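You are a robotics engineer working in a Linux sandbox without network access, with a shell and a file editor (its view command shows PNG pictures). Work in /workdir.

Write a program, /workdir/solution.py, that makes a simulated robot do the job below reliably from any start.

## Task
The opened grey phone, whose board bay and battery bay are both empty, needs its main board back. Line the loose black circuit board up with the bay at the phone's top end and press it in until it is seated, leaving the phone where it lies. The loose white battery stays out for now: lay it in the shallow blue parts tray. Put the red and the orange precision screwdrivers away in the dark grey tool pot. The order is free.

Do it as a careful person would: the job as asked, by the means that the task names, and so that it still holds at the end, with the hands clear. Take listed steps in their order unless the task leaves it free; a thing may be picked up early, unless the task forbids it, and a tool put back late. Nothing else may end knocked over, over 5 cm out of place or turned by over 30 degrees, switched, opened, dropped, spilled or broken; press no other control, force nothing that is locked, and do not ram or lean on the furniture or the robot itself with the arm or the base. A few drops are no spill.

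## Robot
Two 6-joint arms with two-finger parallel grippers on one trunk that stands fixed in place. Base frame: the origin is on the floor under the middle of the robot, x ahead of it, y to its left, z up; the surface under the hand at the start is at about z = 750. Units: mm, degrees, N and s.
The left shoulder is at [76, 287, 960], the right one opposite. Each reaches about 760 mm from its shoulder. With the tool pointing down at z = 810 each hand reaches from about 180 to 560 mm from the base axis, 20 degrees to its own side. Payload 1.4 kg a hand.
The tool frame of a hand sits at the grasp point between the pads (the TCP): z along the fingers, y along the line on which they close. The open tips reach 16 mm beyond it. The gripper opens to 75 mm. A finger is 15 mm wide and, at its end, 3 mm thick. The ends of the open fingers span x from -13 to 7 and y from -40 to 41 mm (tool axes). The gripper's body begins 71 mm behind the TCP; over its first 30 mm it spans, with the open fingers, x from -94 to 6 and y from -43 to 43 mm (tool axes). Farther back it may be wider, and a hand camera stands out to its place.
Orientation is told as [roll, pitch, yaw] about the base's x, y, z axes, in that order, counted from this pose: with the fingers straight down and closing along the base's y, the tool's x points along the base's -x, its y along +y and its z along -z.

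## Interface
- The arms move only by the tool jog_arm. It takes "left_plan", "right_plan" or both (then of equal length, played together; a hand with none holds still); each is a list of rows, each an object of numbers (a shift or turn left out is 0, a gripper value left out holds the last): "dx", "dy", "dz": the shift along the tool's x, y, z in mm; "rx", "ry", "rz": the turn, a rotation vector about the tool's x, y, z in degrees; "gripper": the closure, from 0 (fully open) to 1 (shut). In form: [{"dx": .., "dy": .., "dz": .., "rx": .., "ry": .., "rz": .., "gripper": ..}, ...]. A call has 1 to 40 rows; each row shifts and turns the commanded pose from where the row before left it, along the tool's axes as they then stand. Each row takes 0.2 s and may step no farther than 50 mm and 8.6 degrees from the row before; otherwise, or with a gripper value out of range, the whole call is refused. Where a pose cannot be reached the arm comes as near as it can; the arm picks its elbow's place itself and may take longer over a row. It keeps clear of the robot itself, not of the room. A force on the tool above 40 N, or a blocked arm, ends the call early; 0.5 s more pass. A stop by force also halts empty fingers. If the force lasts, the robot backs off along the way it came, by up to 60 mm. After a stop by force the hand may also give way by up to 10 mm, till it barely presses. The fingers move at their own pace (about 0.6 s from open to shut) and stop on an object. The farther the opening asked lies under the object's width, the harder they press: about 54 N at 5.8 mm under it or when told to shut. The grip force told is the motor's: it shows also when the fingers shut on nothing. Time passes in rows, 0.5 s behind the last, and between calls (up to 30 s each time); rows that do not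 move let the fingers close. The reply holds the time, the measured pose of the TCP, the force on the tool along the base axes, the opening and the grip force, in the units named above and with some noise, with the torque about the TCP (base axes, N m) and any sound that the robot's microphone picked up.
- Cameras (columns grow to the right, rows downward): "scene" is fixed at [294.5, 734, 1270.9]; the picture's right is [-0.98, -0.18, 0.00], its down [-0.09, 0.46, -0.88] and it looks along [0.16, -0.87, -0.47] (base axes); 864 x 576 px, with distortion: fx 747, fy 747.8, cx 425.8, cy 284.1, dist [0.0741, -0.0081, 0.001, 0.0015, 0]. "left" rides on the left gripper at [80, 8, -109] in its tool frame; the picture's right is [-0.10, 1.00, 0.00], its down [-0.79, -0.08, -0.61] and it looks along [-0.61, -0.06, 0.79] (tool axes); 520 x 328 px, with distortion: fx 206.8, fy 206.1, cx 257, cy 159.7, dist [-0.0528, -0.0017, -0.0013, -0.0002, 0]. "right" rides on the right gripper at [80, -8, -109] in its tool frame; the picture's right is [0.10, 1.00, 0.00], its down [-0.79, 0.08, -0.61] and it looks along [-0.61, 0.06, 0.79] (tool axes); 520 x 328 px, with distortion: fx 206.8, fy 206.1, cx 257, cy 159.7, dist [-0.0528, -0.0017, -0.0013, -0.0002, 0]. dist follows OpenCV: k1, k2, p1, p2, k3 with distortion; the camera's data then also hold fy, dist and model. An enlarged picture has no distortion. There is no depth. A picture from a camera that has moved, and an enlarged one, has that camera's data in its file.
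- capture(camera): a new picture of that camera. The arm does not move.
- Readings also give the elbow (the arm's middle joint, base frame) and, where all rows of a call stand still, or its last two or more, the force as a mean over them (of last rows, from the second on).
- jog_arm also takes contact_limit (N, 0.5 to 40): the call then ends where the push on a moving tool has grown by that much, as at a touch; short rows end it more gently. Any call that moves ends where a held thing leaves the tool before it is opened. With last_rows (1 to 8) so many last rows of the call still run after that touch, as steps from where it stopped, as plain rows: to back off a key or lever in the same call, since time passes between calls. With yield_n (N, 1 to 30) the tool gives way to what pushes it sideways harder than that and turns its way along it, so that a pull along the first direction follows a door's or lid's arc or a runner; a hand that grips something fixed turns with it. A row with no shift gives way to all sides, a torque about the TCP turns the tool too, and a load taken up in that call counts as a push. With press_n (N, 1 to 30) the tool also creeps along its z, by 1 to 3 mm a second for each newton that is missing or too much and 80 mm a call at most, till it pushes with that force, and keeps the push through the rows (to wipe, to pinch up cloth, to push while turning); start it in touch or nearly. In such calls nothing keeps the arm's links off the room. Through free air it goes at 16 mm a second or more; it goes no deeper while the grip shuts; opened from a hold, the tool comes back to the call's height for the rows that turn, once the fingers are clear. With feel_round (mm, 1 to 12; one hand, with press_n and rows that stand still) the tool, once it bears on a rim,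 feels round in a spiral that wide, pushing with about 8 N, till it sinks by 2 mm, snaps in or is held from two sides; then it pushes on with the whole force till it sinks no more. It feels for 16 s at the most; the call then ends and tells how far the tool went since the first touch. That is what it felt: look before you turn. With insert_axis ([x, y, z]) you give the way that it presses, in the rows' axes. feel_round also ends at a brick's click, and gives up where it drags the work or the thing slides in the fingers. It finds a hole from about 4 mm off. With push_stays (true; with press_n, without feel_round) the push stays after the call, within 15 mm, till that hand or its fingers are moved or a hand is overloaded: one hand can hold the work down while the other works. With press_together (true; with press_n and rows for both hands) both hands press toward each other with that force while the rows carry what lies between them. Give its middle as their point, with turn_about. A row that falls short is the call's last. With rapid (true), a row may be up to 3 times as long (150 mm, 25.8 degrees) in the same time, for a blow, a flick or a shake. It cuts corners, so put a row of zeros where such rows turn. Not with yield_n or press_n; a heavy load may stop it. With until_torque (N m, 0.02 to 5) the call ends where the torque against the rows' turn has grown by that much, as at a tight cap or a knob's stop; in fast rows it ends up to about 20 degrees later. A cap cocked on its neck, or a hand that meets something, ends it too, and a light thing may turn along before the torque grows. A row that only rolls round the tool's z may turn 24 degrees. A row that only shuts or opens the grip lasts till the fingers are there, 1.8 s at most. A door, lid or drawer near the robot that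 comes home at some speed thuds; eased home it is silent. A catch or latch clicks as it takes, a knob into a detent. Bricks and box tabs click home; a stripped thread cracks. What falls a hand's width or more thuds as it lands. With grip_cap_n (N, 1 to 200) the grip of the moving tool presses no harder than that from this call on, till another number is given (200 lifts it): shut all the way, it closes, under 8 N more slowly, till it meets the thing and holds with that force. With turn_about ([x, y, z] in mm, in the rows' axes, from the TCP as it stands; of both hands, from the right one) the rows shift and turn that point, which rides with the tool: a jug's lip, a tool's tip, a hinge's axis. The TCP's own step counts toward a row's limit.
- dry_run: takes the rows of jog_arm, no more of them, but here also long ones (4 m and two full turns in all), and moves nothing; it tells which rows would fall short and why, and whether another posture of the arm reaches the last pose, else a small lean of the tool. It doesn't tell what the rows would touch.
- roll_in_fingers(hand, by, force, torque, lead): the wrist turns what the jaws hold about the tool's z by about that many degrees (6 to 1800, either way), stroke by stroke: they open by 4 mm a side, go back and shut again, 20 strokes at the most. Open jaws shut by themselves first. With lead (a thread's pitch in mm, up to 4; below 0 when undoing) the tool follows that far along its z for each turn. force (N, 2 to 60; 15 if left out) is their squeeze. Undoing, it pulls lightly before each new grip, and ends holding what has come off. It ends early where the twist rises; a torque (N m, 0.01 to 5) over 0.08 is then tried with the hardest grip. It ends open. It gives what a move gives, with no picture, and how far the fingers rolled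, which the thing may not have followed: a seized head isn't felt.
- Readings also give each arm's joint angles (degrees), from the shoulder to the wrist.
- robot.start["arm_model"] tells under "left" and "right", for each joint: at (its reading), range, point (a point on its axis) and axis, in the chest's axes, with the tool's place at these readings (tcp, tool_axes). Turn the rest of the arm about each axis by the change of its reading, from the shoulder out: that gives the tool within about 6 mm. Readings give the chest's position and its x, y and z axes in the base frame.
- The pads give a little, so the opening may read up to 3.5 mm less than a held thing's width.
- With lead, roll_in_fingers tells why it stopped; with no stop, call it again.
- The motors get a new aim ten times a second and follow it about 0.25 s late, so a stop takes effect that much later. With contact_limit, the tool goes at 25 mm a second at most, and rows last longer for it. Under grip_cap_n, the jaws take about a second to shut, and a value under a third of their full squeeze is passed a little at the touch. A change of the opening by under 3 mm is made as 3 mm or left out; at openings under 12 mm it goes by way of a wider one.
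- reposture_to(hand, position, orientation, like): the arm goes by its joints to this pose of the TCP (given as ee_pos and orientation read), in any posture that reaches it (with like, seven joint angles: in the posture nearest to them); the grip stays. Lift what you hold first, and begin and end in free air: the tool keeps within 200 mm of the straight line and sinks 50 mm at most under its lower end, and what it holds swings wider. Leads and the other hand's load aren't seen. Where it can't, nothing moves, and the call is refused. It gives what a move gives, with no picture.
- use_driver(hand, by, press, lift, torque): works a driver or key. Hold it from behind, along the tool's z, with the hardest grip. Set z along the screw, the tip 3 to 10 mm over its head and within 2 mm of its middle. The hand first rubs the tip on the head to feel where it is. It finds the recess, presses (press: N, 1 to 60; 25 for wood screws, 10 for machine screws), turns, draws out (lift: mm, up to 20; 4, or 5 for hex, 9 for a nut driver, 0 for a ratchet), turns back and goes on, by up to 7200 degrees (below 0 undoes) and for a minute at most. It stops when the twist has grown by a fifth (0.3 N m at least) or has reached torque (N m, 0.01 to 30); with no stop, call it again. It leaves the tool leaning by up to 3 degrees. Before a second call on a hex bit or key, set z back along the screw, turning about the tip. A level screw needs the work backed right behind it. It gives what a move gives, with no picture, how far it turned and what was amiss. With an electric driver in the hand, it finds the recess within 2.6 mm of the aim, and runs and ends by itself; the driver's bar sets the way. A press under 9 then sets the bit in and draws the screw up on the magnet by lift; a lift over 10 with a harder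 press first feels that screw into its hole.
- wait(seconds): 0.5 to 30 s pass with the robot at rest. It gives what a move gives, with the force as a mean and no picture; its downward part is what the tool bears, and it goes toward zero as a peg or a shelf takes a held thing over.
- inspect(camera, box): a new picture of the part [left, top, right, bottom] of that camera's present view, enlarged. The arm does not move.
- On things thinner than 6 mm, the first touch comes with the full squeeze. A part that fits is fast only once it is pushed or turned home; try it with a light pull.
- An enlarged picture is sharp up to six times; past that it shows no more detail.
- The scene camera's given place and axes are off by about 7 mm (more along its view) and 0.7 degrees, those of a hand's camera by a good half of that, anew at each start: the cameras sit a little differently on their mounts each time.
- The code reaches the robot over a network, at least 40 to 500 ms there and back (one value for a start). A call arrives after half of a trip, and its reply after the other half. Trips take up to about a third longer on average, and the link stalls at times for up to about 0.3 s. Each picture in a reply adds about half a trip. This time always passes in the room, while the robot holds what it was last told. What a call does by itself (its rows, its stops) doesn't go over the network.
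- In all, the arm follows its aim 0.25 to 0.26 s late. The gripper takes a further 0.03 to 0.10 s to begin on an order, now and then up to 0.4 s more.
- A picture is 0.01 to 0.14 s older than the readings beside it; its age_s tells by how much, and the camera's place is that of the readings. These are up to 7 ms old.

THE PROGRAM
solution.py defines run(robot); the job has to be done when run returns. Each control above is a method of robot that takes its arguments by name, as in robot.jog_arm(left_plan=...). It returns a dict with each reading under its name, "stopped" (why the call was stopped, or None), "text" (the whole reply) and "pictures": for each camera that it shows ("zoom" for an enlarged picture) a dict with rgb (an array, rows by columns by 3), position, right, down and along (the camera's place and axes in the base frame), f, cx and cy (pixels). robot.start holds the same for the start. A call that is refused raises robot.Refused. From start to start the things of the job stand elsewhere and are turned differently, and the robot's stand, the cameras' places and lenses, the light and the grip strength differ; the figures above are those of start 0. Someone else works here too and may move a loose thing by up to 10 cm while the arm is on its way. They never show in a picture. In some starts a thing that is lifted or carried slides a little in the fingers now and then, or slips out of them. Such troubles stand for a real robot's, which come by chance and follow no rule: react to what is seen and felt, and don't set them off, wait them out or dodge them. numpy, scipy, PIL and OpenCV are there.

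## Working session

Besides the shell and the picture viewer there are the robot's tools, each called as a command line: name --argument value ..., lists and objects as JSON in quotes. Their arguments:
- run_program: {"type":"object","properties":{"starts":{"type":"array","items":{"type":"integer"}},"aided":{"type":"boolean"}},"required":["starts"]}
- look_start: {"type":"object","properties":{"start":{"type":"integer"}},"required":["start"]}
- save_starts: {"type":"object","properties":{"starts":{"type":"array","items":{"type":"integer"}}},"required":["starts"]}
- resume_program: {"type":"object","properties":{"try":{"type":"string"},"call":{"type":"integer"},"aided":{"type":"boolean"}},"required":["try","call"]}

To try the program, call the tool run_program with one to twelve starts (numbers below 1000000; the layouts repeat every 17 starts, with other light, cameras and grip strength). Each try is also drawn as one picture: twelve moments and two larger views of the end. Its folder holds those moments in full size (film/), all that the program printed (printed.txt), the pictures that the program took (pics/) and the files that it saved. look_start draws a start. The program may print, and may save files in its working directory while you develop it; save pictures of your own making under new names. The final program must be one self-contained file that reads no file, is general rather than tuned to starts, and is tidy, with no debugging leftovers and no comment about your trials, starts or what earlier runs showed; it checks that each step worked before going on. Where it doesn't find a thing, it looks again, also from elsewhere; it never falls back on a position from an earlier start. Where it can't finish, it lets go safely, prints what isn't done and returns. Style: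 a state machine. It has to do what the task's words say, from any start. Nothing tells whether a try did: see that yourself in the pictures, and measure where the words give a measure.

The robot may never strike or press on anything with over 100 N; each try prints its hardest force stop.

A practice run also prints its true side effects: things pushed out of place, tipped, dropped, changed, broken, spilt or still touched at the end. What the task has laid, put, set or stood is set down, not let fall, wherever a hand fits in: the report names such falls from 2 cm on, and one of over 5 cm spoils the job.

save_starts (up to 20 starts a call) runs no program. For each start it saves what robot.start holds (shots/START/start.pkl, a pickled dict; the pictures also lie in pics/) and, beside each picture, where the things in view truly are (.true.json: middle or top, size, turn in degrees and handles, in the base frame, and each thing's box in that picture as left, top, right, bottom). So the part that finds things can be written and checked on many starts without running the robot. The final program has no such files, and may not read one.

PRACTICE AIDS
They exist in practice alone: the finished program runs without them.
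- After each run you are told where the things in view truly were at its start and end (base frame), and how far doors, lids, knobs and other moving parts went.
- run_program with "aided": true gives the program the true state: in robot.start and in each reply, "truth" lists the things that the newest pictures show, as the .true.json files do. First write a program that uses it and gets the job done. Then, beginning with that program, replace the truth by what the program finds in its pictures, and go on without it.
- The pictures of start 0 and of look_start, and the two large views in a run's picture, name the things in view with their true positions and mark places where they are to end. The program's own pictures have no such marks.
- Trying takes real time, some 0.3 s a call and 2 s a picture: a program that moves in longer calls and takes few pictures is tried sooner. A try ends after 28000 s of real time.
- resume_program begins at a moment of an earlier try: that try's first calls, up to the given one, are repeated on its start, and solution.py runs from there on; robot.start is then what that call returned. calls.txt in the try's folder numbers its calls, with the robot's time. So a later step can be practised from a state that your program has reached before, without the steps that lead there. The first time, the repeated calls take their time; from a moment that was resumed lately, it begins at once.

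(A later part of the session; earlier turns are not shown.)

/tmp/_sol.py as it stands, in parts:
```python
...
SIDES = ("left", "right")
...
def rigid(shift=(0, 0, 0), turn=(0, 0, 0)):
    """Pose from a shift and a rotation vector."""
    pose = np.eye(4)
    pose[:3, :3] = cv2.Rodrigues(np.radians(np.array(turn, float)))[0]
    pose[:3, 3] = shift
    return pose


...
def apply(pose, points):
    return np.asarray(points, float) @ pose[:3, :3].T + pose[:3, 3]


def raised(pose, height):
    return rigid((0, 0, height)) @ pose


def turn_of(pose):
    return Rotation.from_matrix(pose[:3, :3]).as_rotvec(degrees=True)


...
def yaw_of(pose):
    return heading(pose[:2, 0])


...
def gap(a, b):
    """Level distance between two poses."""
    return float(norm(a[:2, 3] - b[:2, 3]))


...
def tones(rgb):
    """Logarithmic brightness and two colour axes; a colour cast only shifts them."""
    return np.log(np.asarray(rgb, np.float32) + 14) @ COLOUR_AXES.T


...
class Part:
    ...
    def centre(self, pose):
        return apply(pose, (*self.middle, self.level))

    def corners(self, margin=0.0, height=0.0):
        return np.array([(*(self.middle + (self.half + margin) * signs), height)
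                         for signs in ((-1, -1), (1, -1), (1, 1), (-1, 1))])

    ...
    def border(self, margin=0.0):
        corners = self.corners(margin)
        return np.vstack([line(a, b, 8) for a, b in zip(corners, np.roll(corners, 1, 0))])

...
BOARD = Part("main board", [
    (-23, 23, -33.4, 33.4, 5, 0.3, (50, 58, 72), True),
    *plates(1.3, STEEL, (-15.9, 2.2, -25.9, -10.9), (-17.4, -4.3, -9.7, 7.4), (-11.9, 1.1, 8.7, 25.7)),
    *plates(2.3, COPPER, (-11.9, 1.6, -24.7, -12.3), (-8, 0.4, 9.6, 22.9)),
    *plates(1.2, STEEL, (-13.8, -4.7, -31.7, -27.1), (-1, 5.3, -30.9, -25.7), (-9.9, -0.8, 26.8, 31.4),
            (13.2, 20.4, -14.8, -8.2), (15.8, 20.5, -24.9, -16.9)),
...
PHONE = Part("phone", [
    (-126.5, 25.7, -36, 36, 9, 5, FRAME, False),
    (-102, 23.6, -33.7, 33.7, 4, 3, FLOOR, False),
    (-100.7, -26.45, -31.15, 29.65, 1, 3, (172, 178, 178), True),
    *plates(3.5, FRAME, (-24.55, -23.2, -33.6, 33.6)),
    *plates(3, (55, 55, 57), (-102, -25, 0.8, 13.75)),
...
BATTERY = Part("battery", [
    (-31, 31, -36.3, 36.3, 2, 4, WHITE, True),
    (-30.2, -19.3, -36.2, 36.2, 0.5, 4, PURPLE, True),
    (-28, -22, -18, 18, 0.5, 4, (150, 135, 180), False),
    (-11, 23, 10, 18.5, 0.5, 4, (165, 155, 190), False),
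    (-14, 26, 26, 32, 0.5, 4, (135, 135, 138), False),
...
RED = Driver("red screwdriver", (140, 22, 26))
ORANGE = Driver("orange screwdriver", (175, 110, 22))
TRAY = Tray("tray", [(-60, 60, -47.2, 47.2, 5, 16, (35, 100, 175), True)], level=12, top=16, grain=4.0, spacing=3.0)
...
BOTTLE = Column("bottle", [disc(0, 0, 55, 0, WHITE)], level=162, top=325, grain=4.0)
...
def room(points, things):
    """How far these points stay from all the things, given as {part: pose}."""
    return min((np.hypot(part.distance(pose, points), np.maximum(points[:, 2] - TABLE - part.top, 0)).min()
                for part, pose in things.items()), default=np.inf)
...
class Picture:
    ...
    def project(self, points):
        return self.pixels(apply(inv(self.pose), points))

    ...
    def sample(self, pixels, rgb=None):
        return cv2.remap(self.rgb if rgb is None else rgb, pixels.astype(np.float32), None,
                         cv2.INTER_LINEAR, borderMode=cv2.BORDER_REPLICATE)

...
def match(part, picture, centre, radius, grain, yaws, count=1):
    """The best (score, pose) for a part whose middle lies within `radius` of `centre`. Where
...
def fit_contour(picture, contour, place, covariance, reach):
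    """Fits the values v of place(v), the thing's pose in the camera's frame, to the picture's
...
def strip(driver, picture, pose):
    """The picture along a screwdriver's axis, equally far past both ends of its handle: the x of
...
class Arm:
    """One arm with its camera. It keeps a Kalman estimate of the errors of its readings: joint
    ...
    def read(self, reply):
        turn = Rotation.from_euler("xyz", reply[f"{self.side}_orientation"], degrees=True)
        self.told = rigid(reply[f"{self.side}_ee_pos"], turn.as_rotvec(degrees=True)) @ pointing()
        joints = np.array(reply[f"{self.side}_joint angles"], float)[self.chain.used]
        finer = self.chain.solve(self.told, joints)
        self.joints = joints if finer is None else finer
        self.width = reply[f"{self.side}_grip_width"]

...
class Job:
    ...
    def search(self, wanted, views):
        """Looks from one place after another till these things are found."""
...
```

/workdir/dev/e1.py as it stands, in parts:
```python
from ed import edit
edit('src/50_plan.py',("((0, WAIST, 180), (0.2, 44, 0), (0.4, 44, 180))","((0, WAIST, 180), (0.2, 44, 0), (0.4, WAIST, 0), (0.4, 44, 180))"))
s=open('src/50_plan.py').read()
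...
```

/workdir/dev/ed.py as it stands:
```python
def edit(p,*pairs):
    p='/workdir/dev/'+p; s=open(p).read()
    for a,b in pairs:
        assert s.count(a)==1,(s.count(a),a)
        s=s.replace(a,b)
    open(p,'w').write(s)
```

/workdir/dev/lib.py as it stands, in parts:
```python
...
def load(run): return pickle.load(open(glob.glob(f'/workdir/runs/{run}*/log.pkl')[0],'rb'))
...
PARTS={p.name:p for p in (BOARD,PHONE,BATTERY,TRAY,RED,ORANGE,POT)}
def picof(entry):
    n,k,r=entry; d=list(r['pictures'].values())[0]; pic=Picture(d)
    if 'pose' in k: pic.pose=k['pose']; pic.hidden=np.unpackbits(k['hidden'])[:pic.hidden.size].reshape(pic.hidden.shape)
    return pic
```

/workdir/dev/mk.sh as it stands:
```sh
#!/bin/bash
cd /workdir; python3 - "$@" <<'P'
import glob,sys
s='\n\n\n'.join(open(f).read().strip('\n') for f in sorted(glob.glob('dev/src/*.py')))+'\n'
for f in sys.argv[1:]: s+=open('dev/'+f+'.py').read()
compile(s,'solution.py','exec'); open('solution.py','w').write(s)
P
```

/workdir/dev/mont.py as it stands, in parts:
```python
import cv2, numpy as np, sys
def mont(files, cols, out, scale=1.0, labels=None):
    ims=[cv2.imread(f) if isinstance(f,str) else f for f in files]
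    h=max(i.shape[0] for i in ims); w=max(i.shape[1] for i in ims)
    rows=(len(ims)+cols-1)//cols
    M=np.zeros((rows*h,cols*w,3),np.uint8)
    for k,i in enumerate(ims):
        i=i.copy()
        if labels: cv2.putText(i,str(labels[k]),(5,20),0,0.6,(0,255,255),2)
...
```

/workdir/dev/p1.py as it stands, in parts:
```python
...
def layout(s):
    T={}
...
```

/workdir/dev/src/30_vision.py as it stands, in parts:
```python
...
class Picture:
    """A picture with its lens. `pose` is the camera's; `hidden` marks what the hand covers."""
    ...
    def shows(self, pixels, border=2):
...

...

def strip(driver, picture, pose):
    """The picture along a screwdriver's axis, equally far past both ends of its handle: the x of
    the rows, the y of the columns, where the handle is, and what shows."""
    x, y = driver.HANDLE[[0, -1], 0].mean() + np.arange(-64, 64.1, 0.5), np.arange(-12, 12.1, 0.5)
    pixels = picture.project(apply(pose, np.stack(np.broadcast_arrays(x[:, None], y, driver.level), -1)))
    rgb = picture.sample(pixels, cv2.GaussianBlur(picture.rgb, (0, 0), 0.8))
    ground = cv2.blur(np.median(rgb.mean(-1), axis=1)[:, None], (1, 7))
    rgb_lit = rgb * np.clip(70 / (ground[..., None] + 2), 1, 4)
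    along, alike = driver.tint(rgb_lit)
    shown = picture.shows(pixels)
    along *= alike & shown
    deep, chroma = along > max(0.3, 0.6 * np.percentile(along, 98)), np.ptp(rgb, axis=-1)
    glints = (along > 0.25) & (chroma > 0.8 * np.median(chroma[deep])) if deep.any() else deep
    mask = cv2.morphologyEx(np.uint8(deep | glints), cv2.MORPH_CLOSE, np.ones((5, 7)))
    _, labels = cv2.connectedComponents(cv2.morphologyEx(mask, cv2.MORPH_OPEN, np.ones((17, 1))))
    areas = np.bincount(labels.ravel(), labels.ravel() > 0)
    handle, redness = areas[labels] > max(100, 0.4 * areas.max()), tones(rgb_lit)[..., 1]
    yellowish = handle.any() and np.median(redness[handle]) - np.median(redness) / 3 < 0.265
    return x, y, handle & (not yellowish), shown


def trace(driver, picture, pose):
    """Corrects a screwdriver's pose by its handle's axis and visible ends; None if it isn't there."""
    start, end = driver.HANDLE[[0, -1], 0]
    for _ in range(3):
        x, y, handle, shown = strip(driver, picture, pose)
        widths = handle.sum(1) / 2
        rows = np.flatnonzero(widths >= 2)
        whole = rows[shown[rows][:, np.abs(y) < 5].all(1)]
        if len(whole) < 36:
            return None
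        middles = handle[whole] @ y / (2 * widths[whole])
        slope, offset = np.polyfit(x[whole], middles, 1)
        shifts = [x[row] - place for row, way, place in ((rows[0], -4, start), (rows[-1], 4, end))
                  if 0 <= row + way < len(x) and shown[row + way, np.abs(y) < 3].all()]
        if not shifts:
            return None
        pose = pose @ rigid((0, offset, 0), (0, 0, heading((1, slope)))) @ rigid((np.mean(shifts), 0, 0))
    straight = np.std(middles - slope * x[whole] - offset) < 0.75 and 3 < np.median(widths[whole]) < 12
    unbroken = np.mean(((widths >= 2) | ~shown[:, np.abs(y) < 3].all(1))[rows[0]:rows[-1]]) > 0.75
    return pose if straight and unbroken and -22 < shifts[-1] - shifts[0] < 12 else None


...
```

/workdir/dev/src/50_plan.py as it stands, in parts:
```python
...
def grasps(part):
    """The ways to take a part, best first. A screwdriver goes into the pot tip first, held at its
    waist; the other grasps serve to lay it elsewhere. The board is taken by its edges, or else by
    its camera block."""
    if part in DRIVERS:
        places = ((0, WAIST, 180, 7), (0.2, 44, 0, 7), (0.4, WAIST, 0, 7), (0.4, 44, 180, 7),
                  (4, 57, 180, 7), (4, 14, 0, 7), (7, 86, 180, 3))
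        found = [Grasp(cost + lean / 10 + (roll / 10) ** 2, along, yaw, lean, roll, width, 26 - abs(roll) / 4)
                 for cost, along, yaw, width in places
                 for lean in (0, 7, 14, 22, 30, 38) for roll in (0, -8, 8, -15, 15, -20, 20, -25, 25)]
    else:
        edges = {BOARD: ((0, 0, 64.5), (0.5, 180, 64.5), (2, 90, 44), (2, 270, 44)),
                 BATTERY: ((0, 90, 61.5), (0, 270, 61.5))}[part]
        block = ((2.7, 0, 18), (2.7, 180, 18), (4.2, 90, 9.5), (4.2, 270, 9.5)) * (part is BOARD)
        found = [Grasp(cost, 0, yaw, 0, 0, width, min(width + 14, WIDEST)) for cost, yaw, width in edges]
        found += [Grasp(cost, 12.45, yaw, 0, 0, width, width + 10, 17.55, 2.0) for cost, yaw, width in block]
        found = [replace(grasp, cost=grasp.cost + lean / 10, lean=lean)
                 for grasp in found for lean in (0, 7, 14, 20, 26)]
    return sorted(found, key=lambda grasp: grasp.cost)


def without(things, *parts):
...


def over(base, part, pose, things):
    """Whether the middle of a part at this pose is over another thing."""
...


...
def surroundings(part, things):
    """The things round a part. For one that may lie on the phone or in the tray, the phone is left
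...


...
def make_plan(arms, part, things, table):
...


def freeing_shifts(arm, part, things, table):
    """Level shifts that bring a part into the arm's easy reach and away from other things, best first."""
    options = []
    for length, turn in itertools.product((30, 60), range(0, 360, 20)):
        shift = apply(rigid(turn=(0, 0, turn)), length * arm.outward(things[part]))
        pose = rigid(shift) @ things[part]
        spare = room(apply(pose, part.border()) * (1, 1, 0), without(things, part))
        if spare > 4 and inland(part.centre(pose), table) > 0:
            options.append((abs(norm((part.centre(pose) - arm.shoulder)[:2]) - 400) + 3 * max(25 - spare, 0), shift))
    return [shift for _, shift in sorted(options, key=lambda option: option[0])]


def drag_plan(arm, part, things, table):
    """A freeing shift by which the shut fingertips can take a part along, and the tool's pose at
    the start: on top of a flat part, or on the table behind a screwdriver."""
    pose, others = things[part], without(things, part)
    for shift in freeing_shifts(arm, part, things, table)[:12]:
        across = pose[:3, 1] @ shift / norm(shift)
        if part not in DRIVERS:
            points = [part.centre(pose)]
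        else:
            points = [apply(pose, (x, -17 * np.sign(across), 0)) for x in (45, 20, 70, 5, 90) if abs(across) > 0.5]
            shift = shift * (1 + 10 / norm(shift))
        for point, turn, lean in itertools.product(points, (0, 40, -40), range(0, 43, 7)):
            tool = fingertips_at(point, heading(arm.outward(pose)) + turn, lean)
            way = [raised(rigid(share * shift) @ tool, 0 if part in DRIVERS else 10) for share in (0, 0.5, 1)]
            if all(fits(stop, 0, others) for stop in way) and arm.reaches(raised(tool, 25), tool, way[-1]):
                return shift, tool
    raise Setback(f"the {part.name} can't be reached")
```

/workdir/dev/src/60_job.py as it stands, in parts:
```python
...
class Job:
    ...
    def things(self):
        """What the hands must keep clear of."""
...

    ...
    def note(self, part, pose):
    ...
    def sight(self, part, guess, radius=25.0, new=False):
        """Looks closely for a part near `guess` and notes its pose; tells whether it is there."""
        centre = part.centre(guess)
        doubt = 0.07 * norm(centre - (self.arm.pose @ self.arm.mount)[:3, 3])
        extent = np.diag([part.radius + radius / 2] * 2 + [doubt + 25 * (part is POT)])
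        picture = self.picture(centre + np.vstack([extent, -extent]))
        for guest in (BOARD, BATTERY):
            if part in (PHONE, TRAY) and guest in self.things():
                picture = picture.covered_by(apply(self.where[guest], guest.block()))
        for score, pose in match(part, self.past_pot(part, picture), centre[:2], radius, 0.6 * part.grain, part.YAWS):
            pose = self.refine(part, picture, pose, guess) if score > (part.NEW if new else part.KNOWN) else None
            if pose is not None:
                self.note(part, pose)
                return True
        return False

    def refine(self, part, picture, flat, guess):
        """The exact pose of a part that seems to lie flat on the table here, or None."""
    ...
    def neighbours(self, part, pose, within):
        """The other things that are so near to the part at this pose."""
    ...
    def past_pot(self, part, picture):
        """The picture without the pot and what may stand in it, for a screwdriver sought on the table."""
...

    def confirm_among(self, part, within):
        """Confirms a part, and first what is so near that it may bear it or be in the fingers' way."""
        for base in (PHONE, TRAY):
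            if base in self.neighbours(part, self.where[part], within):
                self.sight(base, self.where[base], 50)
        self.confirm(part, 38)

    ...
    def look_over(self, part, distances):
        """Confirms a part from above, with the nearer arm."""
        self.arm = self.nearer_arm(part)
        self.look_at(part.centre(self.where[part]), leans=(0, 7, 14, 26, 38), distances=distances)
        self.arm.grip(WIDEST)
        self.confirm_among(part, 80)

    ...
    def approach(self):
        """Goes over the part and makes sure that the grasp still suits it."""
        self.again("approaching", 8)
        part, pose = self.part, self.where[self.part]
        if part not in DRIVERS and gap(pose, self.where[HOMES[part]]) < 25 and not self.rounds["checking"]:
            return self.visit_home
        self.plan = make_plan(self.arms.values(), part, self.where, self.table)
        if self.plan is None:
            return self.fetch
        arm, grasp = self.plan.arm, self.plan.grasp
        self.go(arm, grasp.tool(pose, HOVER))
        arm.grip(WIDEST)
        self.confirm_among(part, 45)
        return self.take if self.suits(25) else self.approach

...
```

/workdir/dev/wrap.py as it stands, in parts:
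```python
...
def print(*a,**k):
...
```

View /workdir/view/a.png

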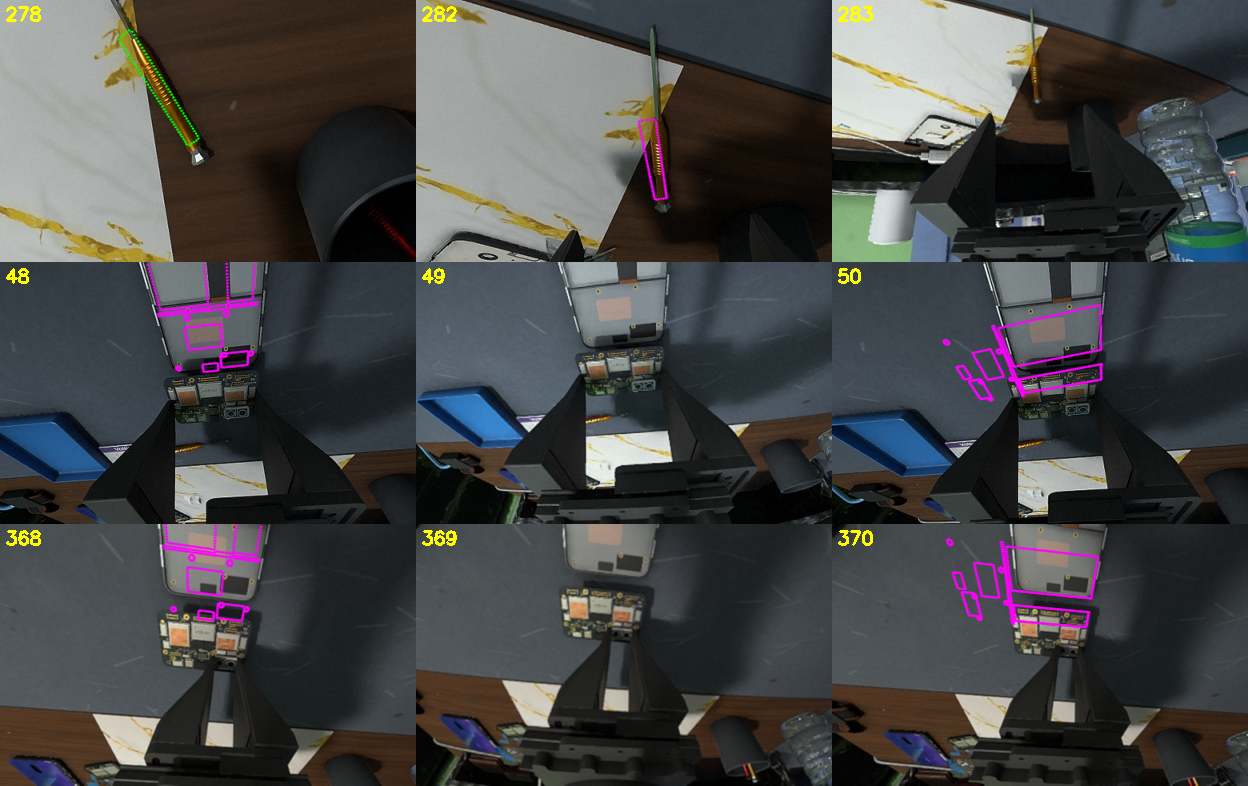

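```bash
cd /workdir; grep  "sight . phone" runs/032_start229/dev.txt | cut -c1-170 | head -14; cd dev; cat > q5.py <<'E'
from lib import *
for run,i in (('032_start224',48),('032_start229',368),('032_start229',419)):
    L=load(run); pic=picof(L[i-1]); g=L[i-1][1]['guess']; c=PHONE.centre(g)[:2]
    for yaws in (PHONE.YAWS,yaw_of(g)+np.arange(-9,10,3)):
        for s,p in match(PHONE,pic,c,35,1.8,yaws):
            f=fit_contour(pic,PHONE.contour,lambda v:inv(pic.pose)@p@rigid(v[:3],v[3:]),np.diag(np.square((15,15,3,1,1,6))),4)
            print(run,i,'%.2f'%s,PHONE.centre(p),'%.0f'%yaw_of(p),'sup %.2f sh %.2f'%(f.support,f.shown))
E
python3 q5.py
```

```text
  6   sight l phone OK m 0.60 sup 0.90 sh 1.00 X1 [354.0 -70.5 750.0 | 0.0 0.0 5.3]err [21.8  4.9] true [282, -80, 753] y-90 t0
 40   sight l phone OK m 0.32 sup 0.98 sh 0.59 X0 [336.1 -80.6 750.0 | 0.0 0.0 4.4]err [ 3.9 -4.4] true [282, -80, 753] y-90 t0
 54   sight r phone OK m 0.46 sup 0.99 sh 0.65 X0 [335.2 -78.9 750.0 | 0.0 0.0 -1.1]err [2.8 2. ] true [282, -80, 753] y-90 t0
 59   sight r phone OK m 0.36 sup 0.93 sh 0.51 X0 [335.2 -78.7 750.0 | 0.0 0.0 -1.5]err [2.8 2.6] true [282, -80, 753] y-90 t0
 79   sight r phone OK m 0.59 sup 0.99 sh 0.73 X0 [335.8 -81.1 750.0 | 0.0 0.0 -1.5]err [3.5 0.1] true [282, -80, 753] y-90 t0
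 84   sight r phone OK m 0.28 sup 0.95 sh 0.50 X0 [333.9 -80.2 750.0 | 0.0 0.0 -1.5]err [1.5 1.1] true [282, -80, 753] y-90 t0
 97   sight r phone OK m 0.34 sup 0.98 sh 0.56 X0 [335.0 -77.5 750.0 | 0.0 0.0 -1.3]err [2.6 3.6] true [282, -80, 753] y-90 t0
107   sight r phone OK m 0.62 sup 0.99 sh 0.57 X0 [335.2 -79.9 750.0 | 0.0 0.0 -1.3]err [2.8 1.2] true [282, -80, 753] y-90 t0
230   sight r phone NO m 0.20 sup 0.06 sh 0.36 X0 [284.8 -78.8 753.5]
235   sight r phone OK m 0.59 sup 0.83 sh 0.71 X0 [335.0 -77.9 750.0 | 0.0 0.0 -1.0]err [2.6 3. ] true [282, -80, 753] y-90 t0
260   sight l phone OK m 0.26 sup 0.78 sh 0.45 X0 [335.7 -72.1 750.0 | 0.0 0.0 1.1]err [3.3 6.9] true [282, -80, 753] y-90 t0
349   sight r phone OK m 0.39 sup 0.95 sh 0.58 X0 [333.4 -80.6 750.0 | 0.0 0.0 -0.6]err [ 1.  -0.1] true [282, -80, 753] y-90 t0
355   sight r phone OK m 0.36 sup 0.70 sh 0.37 X4 [354.9 -82.1 750.0 | 0.0 0.0 -1.4]err [22.5 -0.9] true [282, -80, 753] y-90 t0
368   sight r phone NO m 0.26 sup 0.12 sh 0.82 X0 [304.5 -80.9 753.5]
032_start224 48 0.34 [224.39  70.06 753.5 ] 0 sup 1.00 sh 0.64
032_start224 48 0.34 [224.39  70.06 753.5 ] 0 sup 1.00 sh 0.64
032_start229 368 0.26 [284.75 -80.85 753.5 ] 0 sup 1.00 sh 0.30
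032_start229 368 0.25 [284.75 -80.85 753.5 ] -1 sup 1.00 sh 0.30
032_start229 419 0.26 [283.56 -83.16 753.5 ] 0 sup 1.00 sh 0.37
032_start229 419 0.26 [283.56 -81.36 753.5 ] -2 sup 1.00 sh 0.37
```

```bash
cd /workdir; cat runs/02[5-9]*/dev.txt runs/03*/dev.txt | grep "sight . phone OK" | python3 -c "
import sys,re,numpy as np
R=[]
for l in sys.stdin:
    m=re.search(r'm ([\d.]+) sup ([\d.]+) sh ([\d.]+).*err \[ *([-\d.]+) +([-\d.]+) *\]',l)
    if m: R.append([float(v) for v in m.groups()])
R=np.array(R); print(len(R),np.percentile(R[:,1],[1,5,25,50]))
for r in R[R[:,1]<0.83]: print(r)
"; cat runs/02[5-9]*/dev.txt runs/03*/dev.txt | grep "sight . tray OK" | python3 -c "
import sys,re,numpy as np
R=[]
for l in sys.stdin:
    m=re.search(r'^ *(\d+) .*m ([\d.]+) sup ([\d.]+) sh ([\d.]+).*err \[ *([-\d.]+) +([-\d.]+) *\]',l)
    if m: R.append([float(v) for v in m.groups()])
R=np.array(R); print('tray',len(R),np.percentile(R[:,2],[1,5,25,50]))
for r in R[(R[:,0]>60)&(np.hypot(R[:,4],R[:,5])>10)]: print(r)
"; grep -v scenepot runs/032_start228/dev.txt | grep -A16 "INJECT.*battery" | cut -c1-190
```

```text
145 [0.67  0.714 0.84  0.91 ]
[ 0.53  0.78  1.   12.6   2.9 ]
[ 0.64  0.79  1.   -2.9  -0.1 ]
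[0.34 0.8  0.65 9.4  1.6 ]
[ 0.56  0.79  0.97  6.4  -2.5 ]
[ 0.53  0.81  1.   -3.7  -1.4 ]
[ 0.53  0.8   1.   -3.6  -1.8 ]
[ 0.52  0.77  0.71 -2.7  -0.6 ]
[ 0.69  0.8   1.   -4.8  -2.3 ]
[ 0.45  0.66  0.61  2.   -0.7 ]
[ 0.42  0.67  0.51 10.8   1.8 ]
[ 0.53  0.81  1.   15.5   0.2 ]
[ 0.36  0.68  0.35  5.3  -4.6 ]
[ 0.31  0.74  0.3  13.3   0.6 ]
[ 0.54  0.77  0.62 -6.2  -2.1 ]
[ 0.53  0.8   1.   -4.6  -1.4 ]
[ 0.42  0.77  0.6  -3.   11.3 ]
[ 0.56  0.67  0.51 -0.3  -4.4 ]
[ 0.57  0.8   1.   -2.5  -1.4 ]
[ 0.56  0.75  0.96 -3.7  -0.7 ]
[ 0.38  0.82  0.57 -3.3   3.8 ]
[ 0.6   0.75  0.59 -7.6   1.6 ]
[ 0.43  0.68  0.58 -6.8  -2.5 ]
[ 0.36  0.73  0.5  -6.   -1.9 ]
[  0.49   0.74   0.92 -17.5   -3.  ]
[0.26 0.78 0.45 3.3  6.9 ]
[ 0.36  0.7   0.37 22.5  -0.9 ]
[0.42 0.78 0.63 7.6  4.4 ]
[ 0.4   0.73  0.45  8.   -0.7 ]
[ 0.37  0.68  0.38 19.6  -1.4 ]
[0.41 0.78 0.56 6.5  3.7 ]
[ 0.36  0.71  0.36 17.5  -2.2 ]
[0.4  0.76 0.48 7.1  4.3 ]
tray 159 [0.6158 0.719  0.825  0.95  ]
[259.     0.56   1.     0.36 -23.4  -12.4 ]
[272.     0.77   0.93   0.9  -22.7   -9.  ]
[ 3.92e+02  6.00e-01  1.00e+00  3.90e-01 -1.15e+01 -2.10e+00]
[403.     0.67   0.92   0.9  -11.3   -3.  ]
[324.     0.81   0.88   0.89  -8.2   -5.9 ]
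[329.     0.58   0.93   0.51  11.6   -7.3 ]
[343.     0.6    1.     0.56  11.    -6.8 ]
[210.     0.66   0.92   0.54 -19.1  -10.4 ]
[221.     0.75   0.98   0.86 -20.6   -8.2 ]
[236.     0.67   0.99   0.5  -10.3  -11.5 ]
[239.     0.68   0.99   0.51 -10.2  -11.1 ]
[256.     0.73   0.99   0.49  -9.3  -10.  ]
[267.     0.8    0.9    0.89  -9.3   -9.3 ]
[217.     0.54   1.     0.49  -9.3  -10.1 ]
[228.     0.59   1.     0.47  -8.6  -10.9 ]
[213.     0.69   0.92   0.52 -12.7  -10.2 ]
[228.     0.81   0.88   0.89 -11.6   -8.7 ]
[230.     0.53   1.     0.5   -7.9   -9.1 ]
[241.     0.6    0.86   0.64  -7.4  -10.  ]
[255.     0.76   0.91   0.89 -12.    -3.  ]
[258.     0.75   0.93   0.88 -11.6   -3.2 ]
[216.     0.66   1.     0.54 -20.6   -0.5 ]
[227.     0.81   0.74   0.89 -21.4   -0.4 ]
[235.     0.68   0.96   0.56  17.9   -1.1 ]
[248.     0.81   0.75   1.    18.2   -0.7 ]
[186.     0.62   1.     0.63 -10.5   -2.2 ]
[337.     0.55   1.     0.59   9.3  -10.2 ]
[349.     0.63   0.98   0.66   9.5   -8.8 ]
[247.     0.7    0.88   0.6  -10.6   -6.3 ]
[259.     0.83   0.79   0.9  -11.4   -6.3 ]
[188.     0.65   1.     0.56 -11.1   -5.  ]
[199.     0.82   0.72   0.88  -9.3   -4.9 ]
[335.     0.53   0.99   0.56  10.7   -7.5 ]
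[346.     0.62   1.     0.6    9.2   -6.4 ]
[225.     0.63   1.     0.55 -27.8   -8.1 ]
[237.     0.77   0.84   0.89 -26.    -7.3 ]
[212.     0.79   0.97   0.68 -11.3    1.9 ]
[225.     0.64   0.99   0.56 -11.2   -1.5 ]
[ 2.36e+02  6.70e-01  7.40e-01  8.90e-01 -1.03e+01  1.00e-01]
[211.     0.68   0.89   0.53  -9.2  -10.5 ]
[222.     0.8    0.89   0.88  -9.3   -9.6 ]
[218.     0.55   1.     0.47  -9.5   -9.9 ]
[231.     0.6    0.88   0.59  -9.2  -11.3 ]
[311.     0.54   0.89   0.44   3.5  -14.5 ]
[265.     0.62   0.97   0.51 -32.5   10.8 ]
[288.     0.64   1.     0.49 -26.4    5.  ]
[293.     0.58   1.     0.42 -28.6    6.  ]
[306.     0.67   1.     0.62 -23.7   -1.2 ]
[ 3.19e+02  8.10e-01  7.50e-01  8.90e-01 -2.38e+01  1.00e-01]
[287.     0.76   0.82   0.74  19.6    2.1 ]
[302.     0.72   0.95   0.6   16.8    3.3 ]
[315.     0.81   0.95   0.94  17.2    1.6 ]
[325.     0.73   1.     0.49 -12.2    2.1 ]
[350.     0.73   1.     0.61 -10.2    1.2 ]
[431.     0.53   1.     0.59   9.5   -8.9 ]
[444.     0.88   0.89   0.81  12.3  -11.7 ]
[449.     0.79   0.8    0.92   9.8   -8.4 ]
[453.     0.82   0.85   0.89   9.9   -8.  ]
291 PRINT INJECT ('rim', array([-24.5,  11.3,   0. ])) battery
292 PRINT lay_in_tray: injected
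292 RECOVER battery
294   release [217.7 -120.0 800.5 | 0.9 -2.0 -22.4] 0.0
302   sight r tray OK m 0.78 sup 0.94 sh 0.76 X0 [255.0 -129.2 750.0 | 0.0 0.0 160.0]err [-3.  -5.2] true [258, -124, 758] y159 t0
303   sight r battery OK m 0.63 sup 0.66 sh 1.00 [224.3 -120.6 761.3 | -6.6 7.3 -111.0]err [-5.2 -4.7] true [230, -116, 763] y-112 t10
303 LOCATE battery
303 APPROACH battery
303   plan None
303 FETCH battery
303 PRINT fetch: the battery can't be reached
303 RECOVER battery
309   sight r tray OK m 0.83 sup 0.95 sh 0.79 X0 [256.4 -130.6 750.0 | 0.0 0.0 159.7]err [-1.6 -6.6] true [258, -124, 758] y159 t0
310   sight r battery OK m 0.64 sup 0.65 sh 1.00 [225.6 -121.9 762.6 | -7.0 8.5 -111.2]err [-3.8 -6.1] true [230, -116, 763] y-112 t10
310 LOCATE battery
310 APPROACH battery
310   plan None
```

```bash
cd /workdir; python3 dev/s.py 032_start225 | tail -7 | cut -c1-150; cd dev; cat > q6.py <<'E'
from lib import *
L=load('032_start224'); ims=[]
for i in (278,282):
    pic=picof(L[i-1]); k=L[i-1][1]; pose=L[277][1]['found'] if i==278 else match(ORANGE,pic,ORANGE.centre(k['guess'])[:2],35,0.9,ORANGE.YAWS)[0][1]
    x,y,h,sh=strip(ORANGE,pic,pose)
    px=pic.project(apply(pose,np.stack(np.broadcast_arrays(x[:,None],y,4.5),-1))); rgb=pic.sample(px,cv2.GaussianBlur(pic.rgb,(0,0),0.8))
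    red=tones(rgb)[...,1]
    for im in (rgb[...,::-1],np.dstack([h*255]*3),np.dstack([np.clip(red/0.6*255,0,255)]*3),np.dstack([(red>0.27)*255]*3)):
        ims.append(cv2.resize(np.uint8(np.clip(im,0,255)).transpose(1,0,2).copy(),None,fx=2,fy=2,interpolation=cv2.INTER_NEAREST))
cv2.imwrite('/workdir/view/a.png',np.hstack([np.vstack(ims[:4]),np.vstack(ims[4:])]))
E
python3 q6.py
```

```text
    
   434 PRINT lay_in_tray: injected
    RECOVER a VISIT_HOME ct 
   453 PRINT the battery lies flat in the tray
    FINISH 
   454 PRINT all is done
   
```

View /workdir/view/a.png

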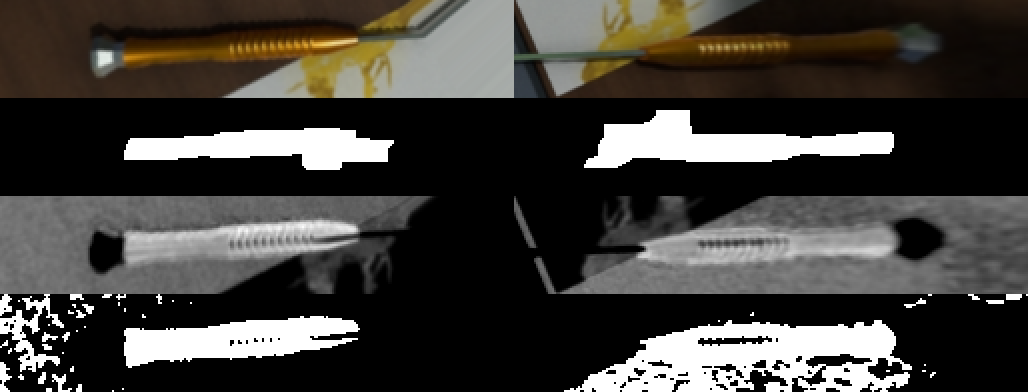

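```bash
cd /workdir; grep -v scenepot runs/032_start225/dev.txt | grep -A9 "INJECT.*battery" | cut -c1-170; cd dev; cat > q7.py <<'E'
from lib import *
import lib
# collect driver sights: picture, matched pose
out=[]
for d in sorted(glob.glob('/workdir/runs/02[3-9]*')+glob.glob('/workdir/runs/03*')):
    if not os.path.exists(d+'/log.pkl'): continue
    L=pickle.load(open(d+'/log.pkl','rb'))
    for i,e in enumerate(L):
        k=e[1]
        if k.get('thing') in (RED.name,ORANGE.name) and 'guess' in k and 'hidden' in k and e[2].get('pictures'):
            part=PARTS[k['thing']]; pic=picof(e); g=k['guess'] if k['found'] is None else k['found']
            if part is RED and (i%4): continue
            m=match(part,pic,part.centre(g)[:2],15,0.9,part.YAWS if k['found'] is None else yaw_of(g)+np.array([-3,3]))
            if not m or m[0][0]<0.45: continue
            T=[t for ee in L[max(0,i-8):i+1] for t in ee[2].get('truth',[]) if t['name'].startswith(part.name[:3]) and 'prec' in t['name'] and 'centre' in t]
            real=bool(T) and norm(np.array(T[-1]['centre'][:2])-part.centre(m[0][1])[:2])<45 and T[-1]['centre'][2]<770
            pic.rgb=pic.rgb.astype(np.uint8)
            out.append((d[-12:],i+1,part.name,dict(rgb=pic.rgb,focal=pic.focal,centre=pic.centre,dist=pic.dist,pose=pic.pose,hidden=pic.hidden,size=pic.size),m[0][1],real))
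pickle.dump(out,open('/tmp/drv.pkl','wb')); print(len(out),sum(o[-1] for o in out))
E
timeout 550 python3 q7.py
```

```text
433 PRINT INJECT ('rim', array([-16.,  16.,   0.])) battery
434 PRINT lay_in_tray: injected
434 RECOVER battery
436   release [530.4 -227.2 801.8 | 0.7 -7.5 39.9] 0.0
444   sight r tray OK m 0.88 sup 0.89 sh 0.81 X5 [545.3 -238.7 750.0 | 0.0 0.0 41.4]err [ 12.3 -11.7] true [533, -227, 758] y-137 t0
445   sight r battery OK m 0.56 sup 0.74 sh 1.00 [530.1 -232.9 755.6 | 0.1 -0.7 -49.9]err [  9.1 -10.9] true [521, -222, 756] y-48 t0
445 LOCATE battery
445 APPROACH battery
445 VISIT_HOME battery
449   sight r tray OK m 0.79 sup 0.80 sh 0.92 X0 [542.8 -235.4 750.0 | 0.0 0.0 41.3]err [ 9.8 -8.4] true [533, -227, 758] y-137 t0
644 505
```

```bash
cd /workdir/dev; cat > q8.py <<'E'
from lib import *
import lib
D=pickle.load(open('/tmp/drv.pkl','rb'))
src=open('/workdir/dev/src/30_vision.py').read(); f=src[src.index('def strip('):src.index('def trace(')]
def variant(th):
    g=f.replace("    mask = cv2.morphologyEx(np.uint8(deep | glints),","    redness = tones(rgb_lit)[..., 1]\n    veins = redness < %s * np.percentile(redness[deep], 75) if deep.any() else deep\n    mask = cv2.morphologyEx(np.uint8((deep | glints) & ~veins),"%th)
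    exec(g,lib.__dict__)
res={}
for th in (-9,0.4,0.5,0.6):
    variant(th); R=[]
    for run,i,name,d,pose,real in D:
        pic=Picture.__new__(Picture); pic.__dict__.update(d); pic.rgb=pic.rgb.astype(np.float32)
        R.append(lib.trace(PARTS[name],pic,pose))
    res[th]=R; base=res[-9]
    print(th,'real found',sum(r is not None and d[5] for r,d in zip(R,D)),'false',[(d[0],d[1]) for r,d in zip(R,D) if r is not None and not d[5]][:8])
    print('   lost',[(d[0],d[1]) for r,b,d in zip(R,base,D) if r is None and b is not None and d[5]],'gained',[(d[0],d[1]) for r,b,d in zip(R,base,D) if r is not None and b is None and d[5]])
    dif=np.array([[gap(r@rigid((38,0,0)),b@rigid((38,0,0))),abs(turn_of(inv(r)@b)[2])] for r,b in zip(R,base) if r is not None and b is not None]); print('   dif',np.percentile(dif,[90,99,100],axis=0).T.ravel())
E
python3 q8.py
```

```text
-9 real found 477 false [('/025_start64', 189)]
   lost [] gained []
   dif [0. 0. 0. 0. 0. 0.]
0.4 real found 490 false [('/025_start64', 189)]
   lost [('/025_start47', 11)] gained [('032_start224', 278), ('032_start224', 282), ('032_start224', 284), ('032_start224', 286), ('032_start224', 313), ('032_start224', 315), ('032_start224', 435), ('032_start224', 437), ('032_start224', 466), ('032_start224', 468), ('032_start224', 497), ('032_start224', 499), ('032_start224', 528), ('032_start224', 530)]
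   dif [0.25 0.51 1.51 0.05 0.28 0.51]
0.5 real found 490 false [('/025_start64', 189)]
   lost [('/025_start47', 11)] gained [('032_start224', 278), ('032_start224', 282), ('032_start224', 284), ('032_start224', 286), ('032_start224', 313), ('032_start224', 315), ('032_start224', 435), ('032_start224', 437), ('032_start224', 466), ('032_start224', 468), ('032_start224', 497), ('032_start224', 499), ('032_start224', 528), ('032_start224', 530)]
   dif [0.25 0.97 1.5  0.12 0.34 0.7 ]
0.6 real found 490 false [('/025_start64', 189)]
   lost [('/025_start47', 11)] gained [('032_start224', 278), ('032_start224', 282), ('032_start224', 284), ('032_start224', 286), ('032_start224', 313), ('032_start224', 315), ('032_start224', 435), ('032_start224', 437), ('032_start224', 466), ('032_start224', 468), ('032_start224', 497), ('032_start224', 499), ('032_start224', 528), ('032_start224', 530)]
   dif [0.5  1.5  2.26 0.24 0.79 2.18]
```

```bash
cd /workdir/dev; cat > /tmp/e.py <<'E'
import sys; sys.path.insert(0,'/workdir/dev')
from ed import edit
edit('src/30_vision.py',
('''    the rows, the y of the columns, where the handle is, and what shows."""
''','''    the rows, the y of the columns, where the handle is, and what shows. Yellow is not a handle's colour."""
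'''),
('''    deep, chroma = along > max(0.3, 0.6 * np.percentile(along, 98)), np.ptp(rgb, axis=-1)
    glints = (along > 0.25) & (chroma > 0.8 * np.median(chroma[deep])) if deep.any() else deep
    mask = cv2.morphologyEx(np.uint8(deep | glints), cv2.MORPH_CLOSE, np.ones((5, 7)))
''','''    deep = along > max(0.3, 0.6 * np.percentile(along, 98))
    if not deep.any():
        return x, y, deep, shown
    chroma, redness = np.ptp(rgb, axis=-1), tones(rgb_lit)[..., 1]
    glints = (along > 0.25) & (chroma > 0.8 * np.median(chroma[deep]))
    mask = (deep | glints) & (redness > 0.45 * np.percentile(redness[deep], 75))
    mask = cv2.morphologyEx(np.uint8(mask), cv2.MORPH_CLOSE, np.ones((5, 7)))
'''),
('''    handle, redness = areas[labels] > max(100, 0.4 * areas.max()), tones(rgb_lit)[..., 1]
''','''    handle = areas[labels] > max(100, 0.4 * areas.max())
'''))
edit('src/60_job.py',
('''        for score, pose in match(part, self.past_pot(part, picture), centre[:2], radius, 0.6 * part.grain, part.YAWS):
            pose = self.refine(part, picture, pose, guess) if score > (part.NEW if new else part.KNOWN) else None
            if pose is not None:
                self.note(part, pose)
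                return True
        return False
''','''        unturned = [yaw_of(guess) + np.arange(-9, 10, 3)] if part is PHONE else []
        for yaws in (part.YAWS, *unturned):
            for score, pose in match(part, self.past_pot(part, picture), centre[:2], radius, 0.6 * part.grain, yaws):
                pose = self.refine(part, picture, pose, guess) if score > (part.NEW if new else part.KNOWN) else None
                if pose is not None:
                    self.note(part, pose)
                    return True
        return False
'''),
('''    def confirm_among(self, part, within):
        """Confirms a part, and first what is so near that it may bear it or be in the fingers' way."""
        for base in (PHONE, TRAY):
            if base in self.neighbours(part, self.where[part], within):
''','''    def confirm_among(self, part, *bases):
        """Confirms a part, and first those of the bases that may bear it or be in the fingers' way."""
        for base in bases:
            if base in self.neighbours(part, self.where[part], 70):
'''),
("self.confirm_among(part, 80)","self.confirm_among(part, PHONE, TRAY)"),
("self.confirm_among(part, 45)","self.confirm_among(part, TRAY)"))
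edit('src/50_plan.py',
('''        found = [replace(grasp, cost=grasp.cost + lean / 10, lean=lean)
                 for grasp in found for lean in (0, 7, 14, 20, 26)]
''','''        found = [replace(grasp, cost=grasp.cost + max(lean / 10, -lean / 2), lean=lean)
                 for grasp in found for lean in (0, 7, 14, 20, 26, -8)]
'''),
('''    """Level shifts that bring a part into the arm's easy reach and away from other things, best first."""
    options = []
''','''    """Level shifts that bring a part into the arm's easy reach and away from other things, best first.
    A battery that leans inside the tray is best shifted to the tray's middle."""
    options = []
    if part is BATTERY and over(TRAY, part, things[part], things) and gap(things[part], things[TRAY]) > 10:
        options.append((0, (things[TRAY] - things[part])[:3, 3] * (1, 1, 0)))
'''),
('''    pose, others = things[part], without(things, part)
    for shift in freeing_shifts''','''    pose, others = things[part], surroundings(part, things)
    for shift in freeing_shifts'''),
("itertools.product(points, (0, 40, -40), range(0, 43, 7))","itertools.product(points, (0, 40, -40), (*range(0, 43, 7), -8))"))
E
python3 /tmp/e.py
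cat > q9.py <<'E'
from lib import *
from p1 import layout,R
rng=np.random.default_rng(int(sys.argv[1])); C=Counter()
for s in range(int(sys.argv[1]),17,2):
    r=R(); r.start=pickle.load(open(f'/workdir/shots/{s}/start.pkl','rb'))
    A=[Arm(r,h) for h in SIDES]; W=layout(s); table=[c[:2] for p,v in W.items() if p is not BOTTLE for c in apply(v,p.corners())]
    for p in (RED,ORANGE): W.pop(p)
    W[BOARD]=raised(W[PHONE],4); out=''
    for k in range(12):
        a=np.radians(30*k); way=np.array([np.cos(a),np.sin(a),0]); edge=min(TRAY.half/np.maximum(np.abs(way[:2]),1e-6))
        inside=k%2==s%2 or True
        for inside in (1,0):
            c=way*(edge-22 if inside else edge+24); tilt=np.cross(way,(0,0,1))*(11 if inside else -12)
            pose=W[TRAY]@rigid(c+(0,0,9),tilt)@rigid(turn=(0,0,rng.choice([90,270])+rng.normal(0,25))); V={**W,BATTERY:pose}
            if room(apply(pose,BATTERY.border())*(1,1,0),{PHONE:W[PHONE]})<1: out+='.'; continue
            if make_plan(A,BATTERY,V,table): o='g'
            else:
                try: drag_plan(min(A,key=lambda a:norm(pose[:3,3]-a.shoulder)),BATTERY,V,table); o='d'
                except Setback: o='X' if inside else 'x'
            out+=o; C[o]+=1
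    print(s,W[TRAY][:2,3],out,flush=True)
print(C)
E
(python3 q9.py 0 > /tmp/a.txt & python3 q9.py 1 > /tmp/b.txt; wait); cat /tmp/a.txt /tmp/b.txt
```

```text
0 [ 320. -285.] dggggggggdggdggxgggggggg
2 [ 423. -151.] dggggggxggggdggggggggggg
4 [ 533. -227.] dxgggggggxdddddgggggggdg
6 [ 329. -238.] dggggxggggggdggggdgddggg
8 [ 299. -297.] dgggggggggdgdggddxgggggg
10 [ 392. -188.] dggggdgdggg.d.gxgggggxgg
12 [ 310. -340.] dgdggdgggddddggdgxgxggdg
14 [ 332. -296.] dgdggggggggggggggggggggg
16 [ 313. -138.] dgg.g.gdgdgxdggggggggggg
Counter({'g': 160, 'd': 41, 'x': 11})
1 [ 396. -222.] dgdgggggggggdgdggggggggg
3 [ 399. -137.] dgggggggggggdggggggggggg
5 [ 324. -246.] dggxgggggxggdgdggggggddx
7 [ 258. -124.] dxgxgxggggggdggggggggdgd
9 [ 386. -320.] dgdgggdggddgdgdgggggggdg
11 [377. -94.] dgggggggggggdgdggggdgggg
13 [ 407. -206.] dggggggggdgggggggggxgggg
15 [ 301. -267.] dgdgggggggggdggggddxgxdg
Counter({'g': 148, 'd': 35, 'x': 9})
```

```bash
cd /workdir/dev; sed -i 's/make_plan(A,BATTERY,V,table)/make_plan(A,BATTERY,V,table+list(apply(pose,BATTERY.corners())[:,:2]))/; s/,BATTERY,V,table); o=/,BATTERY,V,table+list(apply(pose,BATTERY.corners())[:,:2])); o=/; s/except Setback: o=.X. if inside else .x./except Setback: o="X" if inside else "x"; print("   ",pose[:2,3],yaw_of(pose),len(freeing_shifts(A[1],BATTERY,V,table+list(apply(pose,BATTERY.corners())[:,:2]))))/' q9.py; (python3 q9.py 0 > /tmp/a.txt & python3 q9.py 1 > /tmp/b.txt; wait); cat /tmp/a.txt /tmp/b.txt | grep -v "^[0-9]* \[.* [gd.]*$"
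```

```text
    [ 334.57 -114.49] -31.72061150585657 0
10 [ 392. -188.] dggggdgdggg.d.gxgggggdgg
Counter({'g': 160, 'd': 51, 'x': 1})
    [179.58 -93.9 ] -127.8595113652568 6
    [ 165.87 -138.59] -89.50921764363946 7
7 [ 258. -124.] dxgxgdggggggdggggggggdgd
Counter({'g': 148, 'd': 42, 'x': 2})
```

```bash
cd /workdir; dev/mk.sh wrap inj
```

```text
(no output)
```

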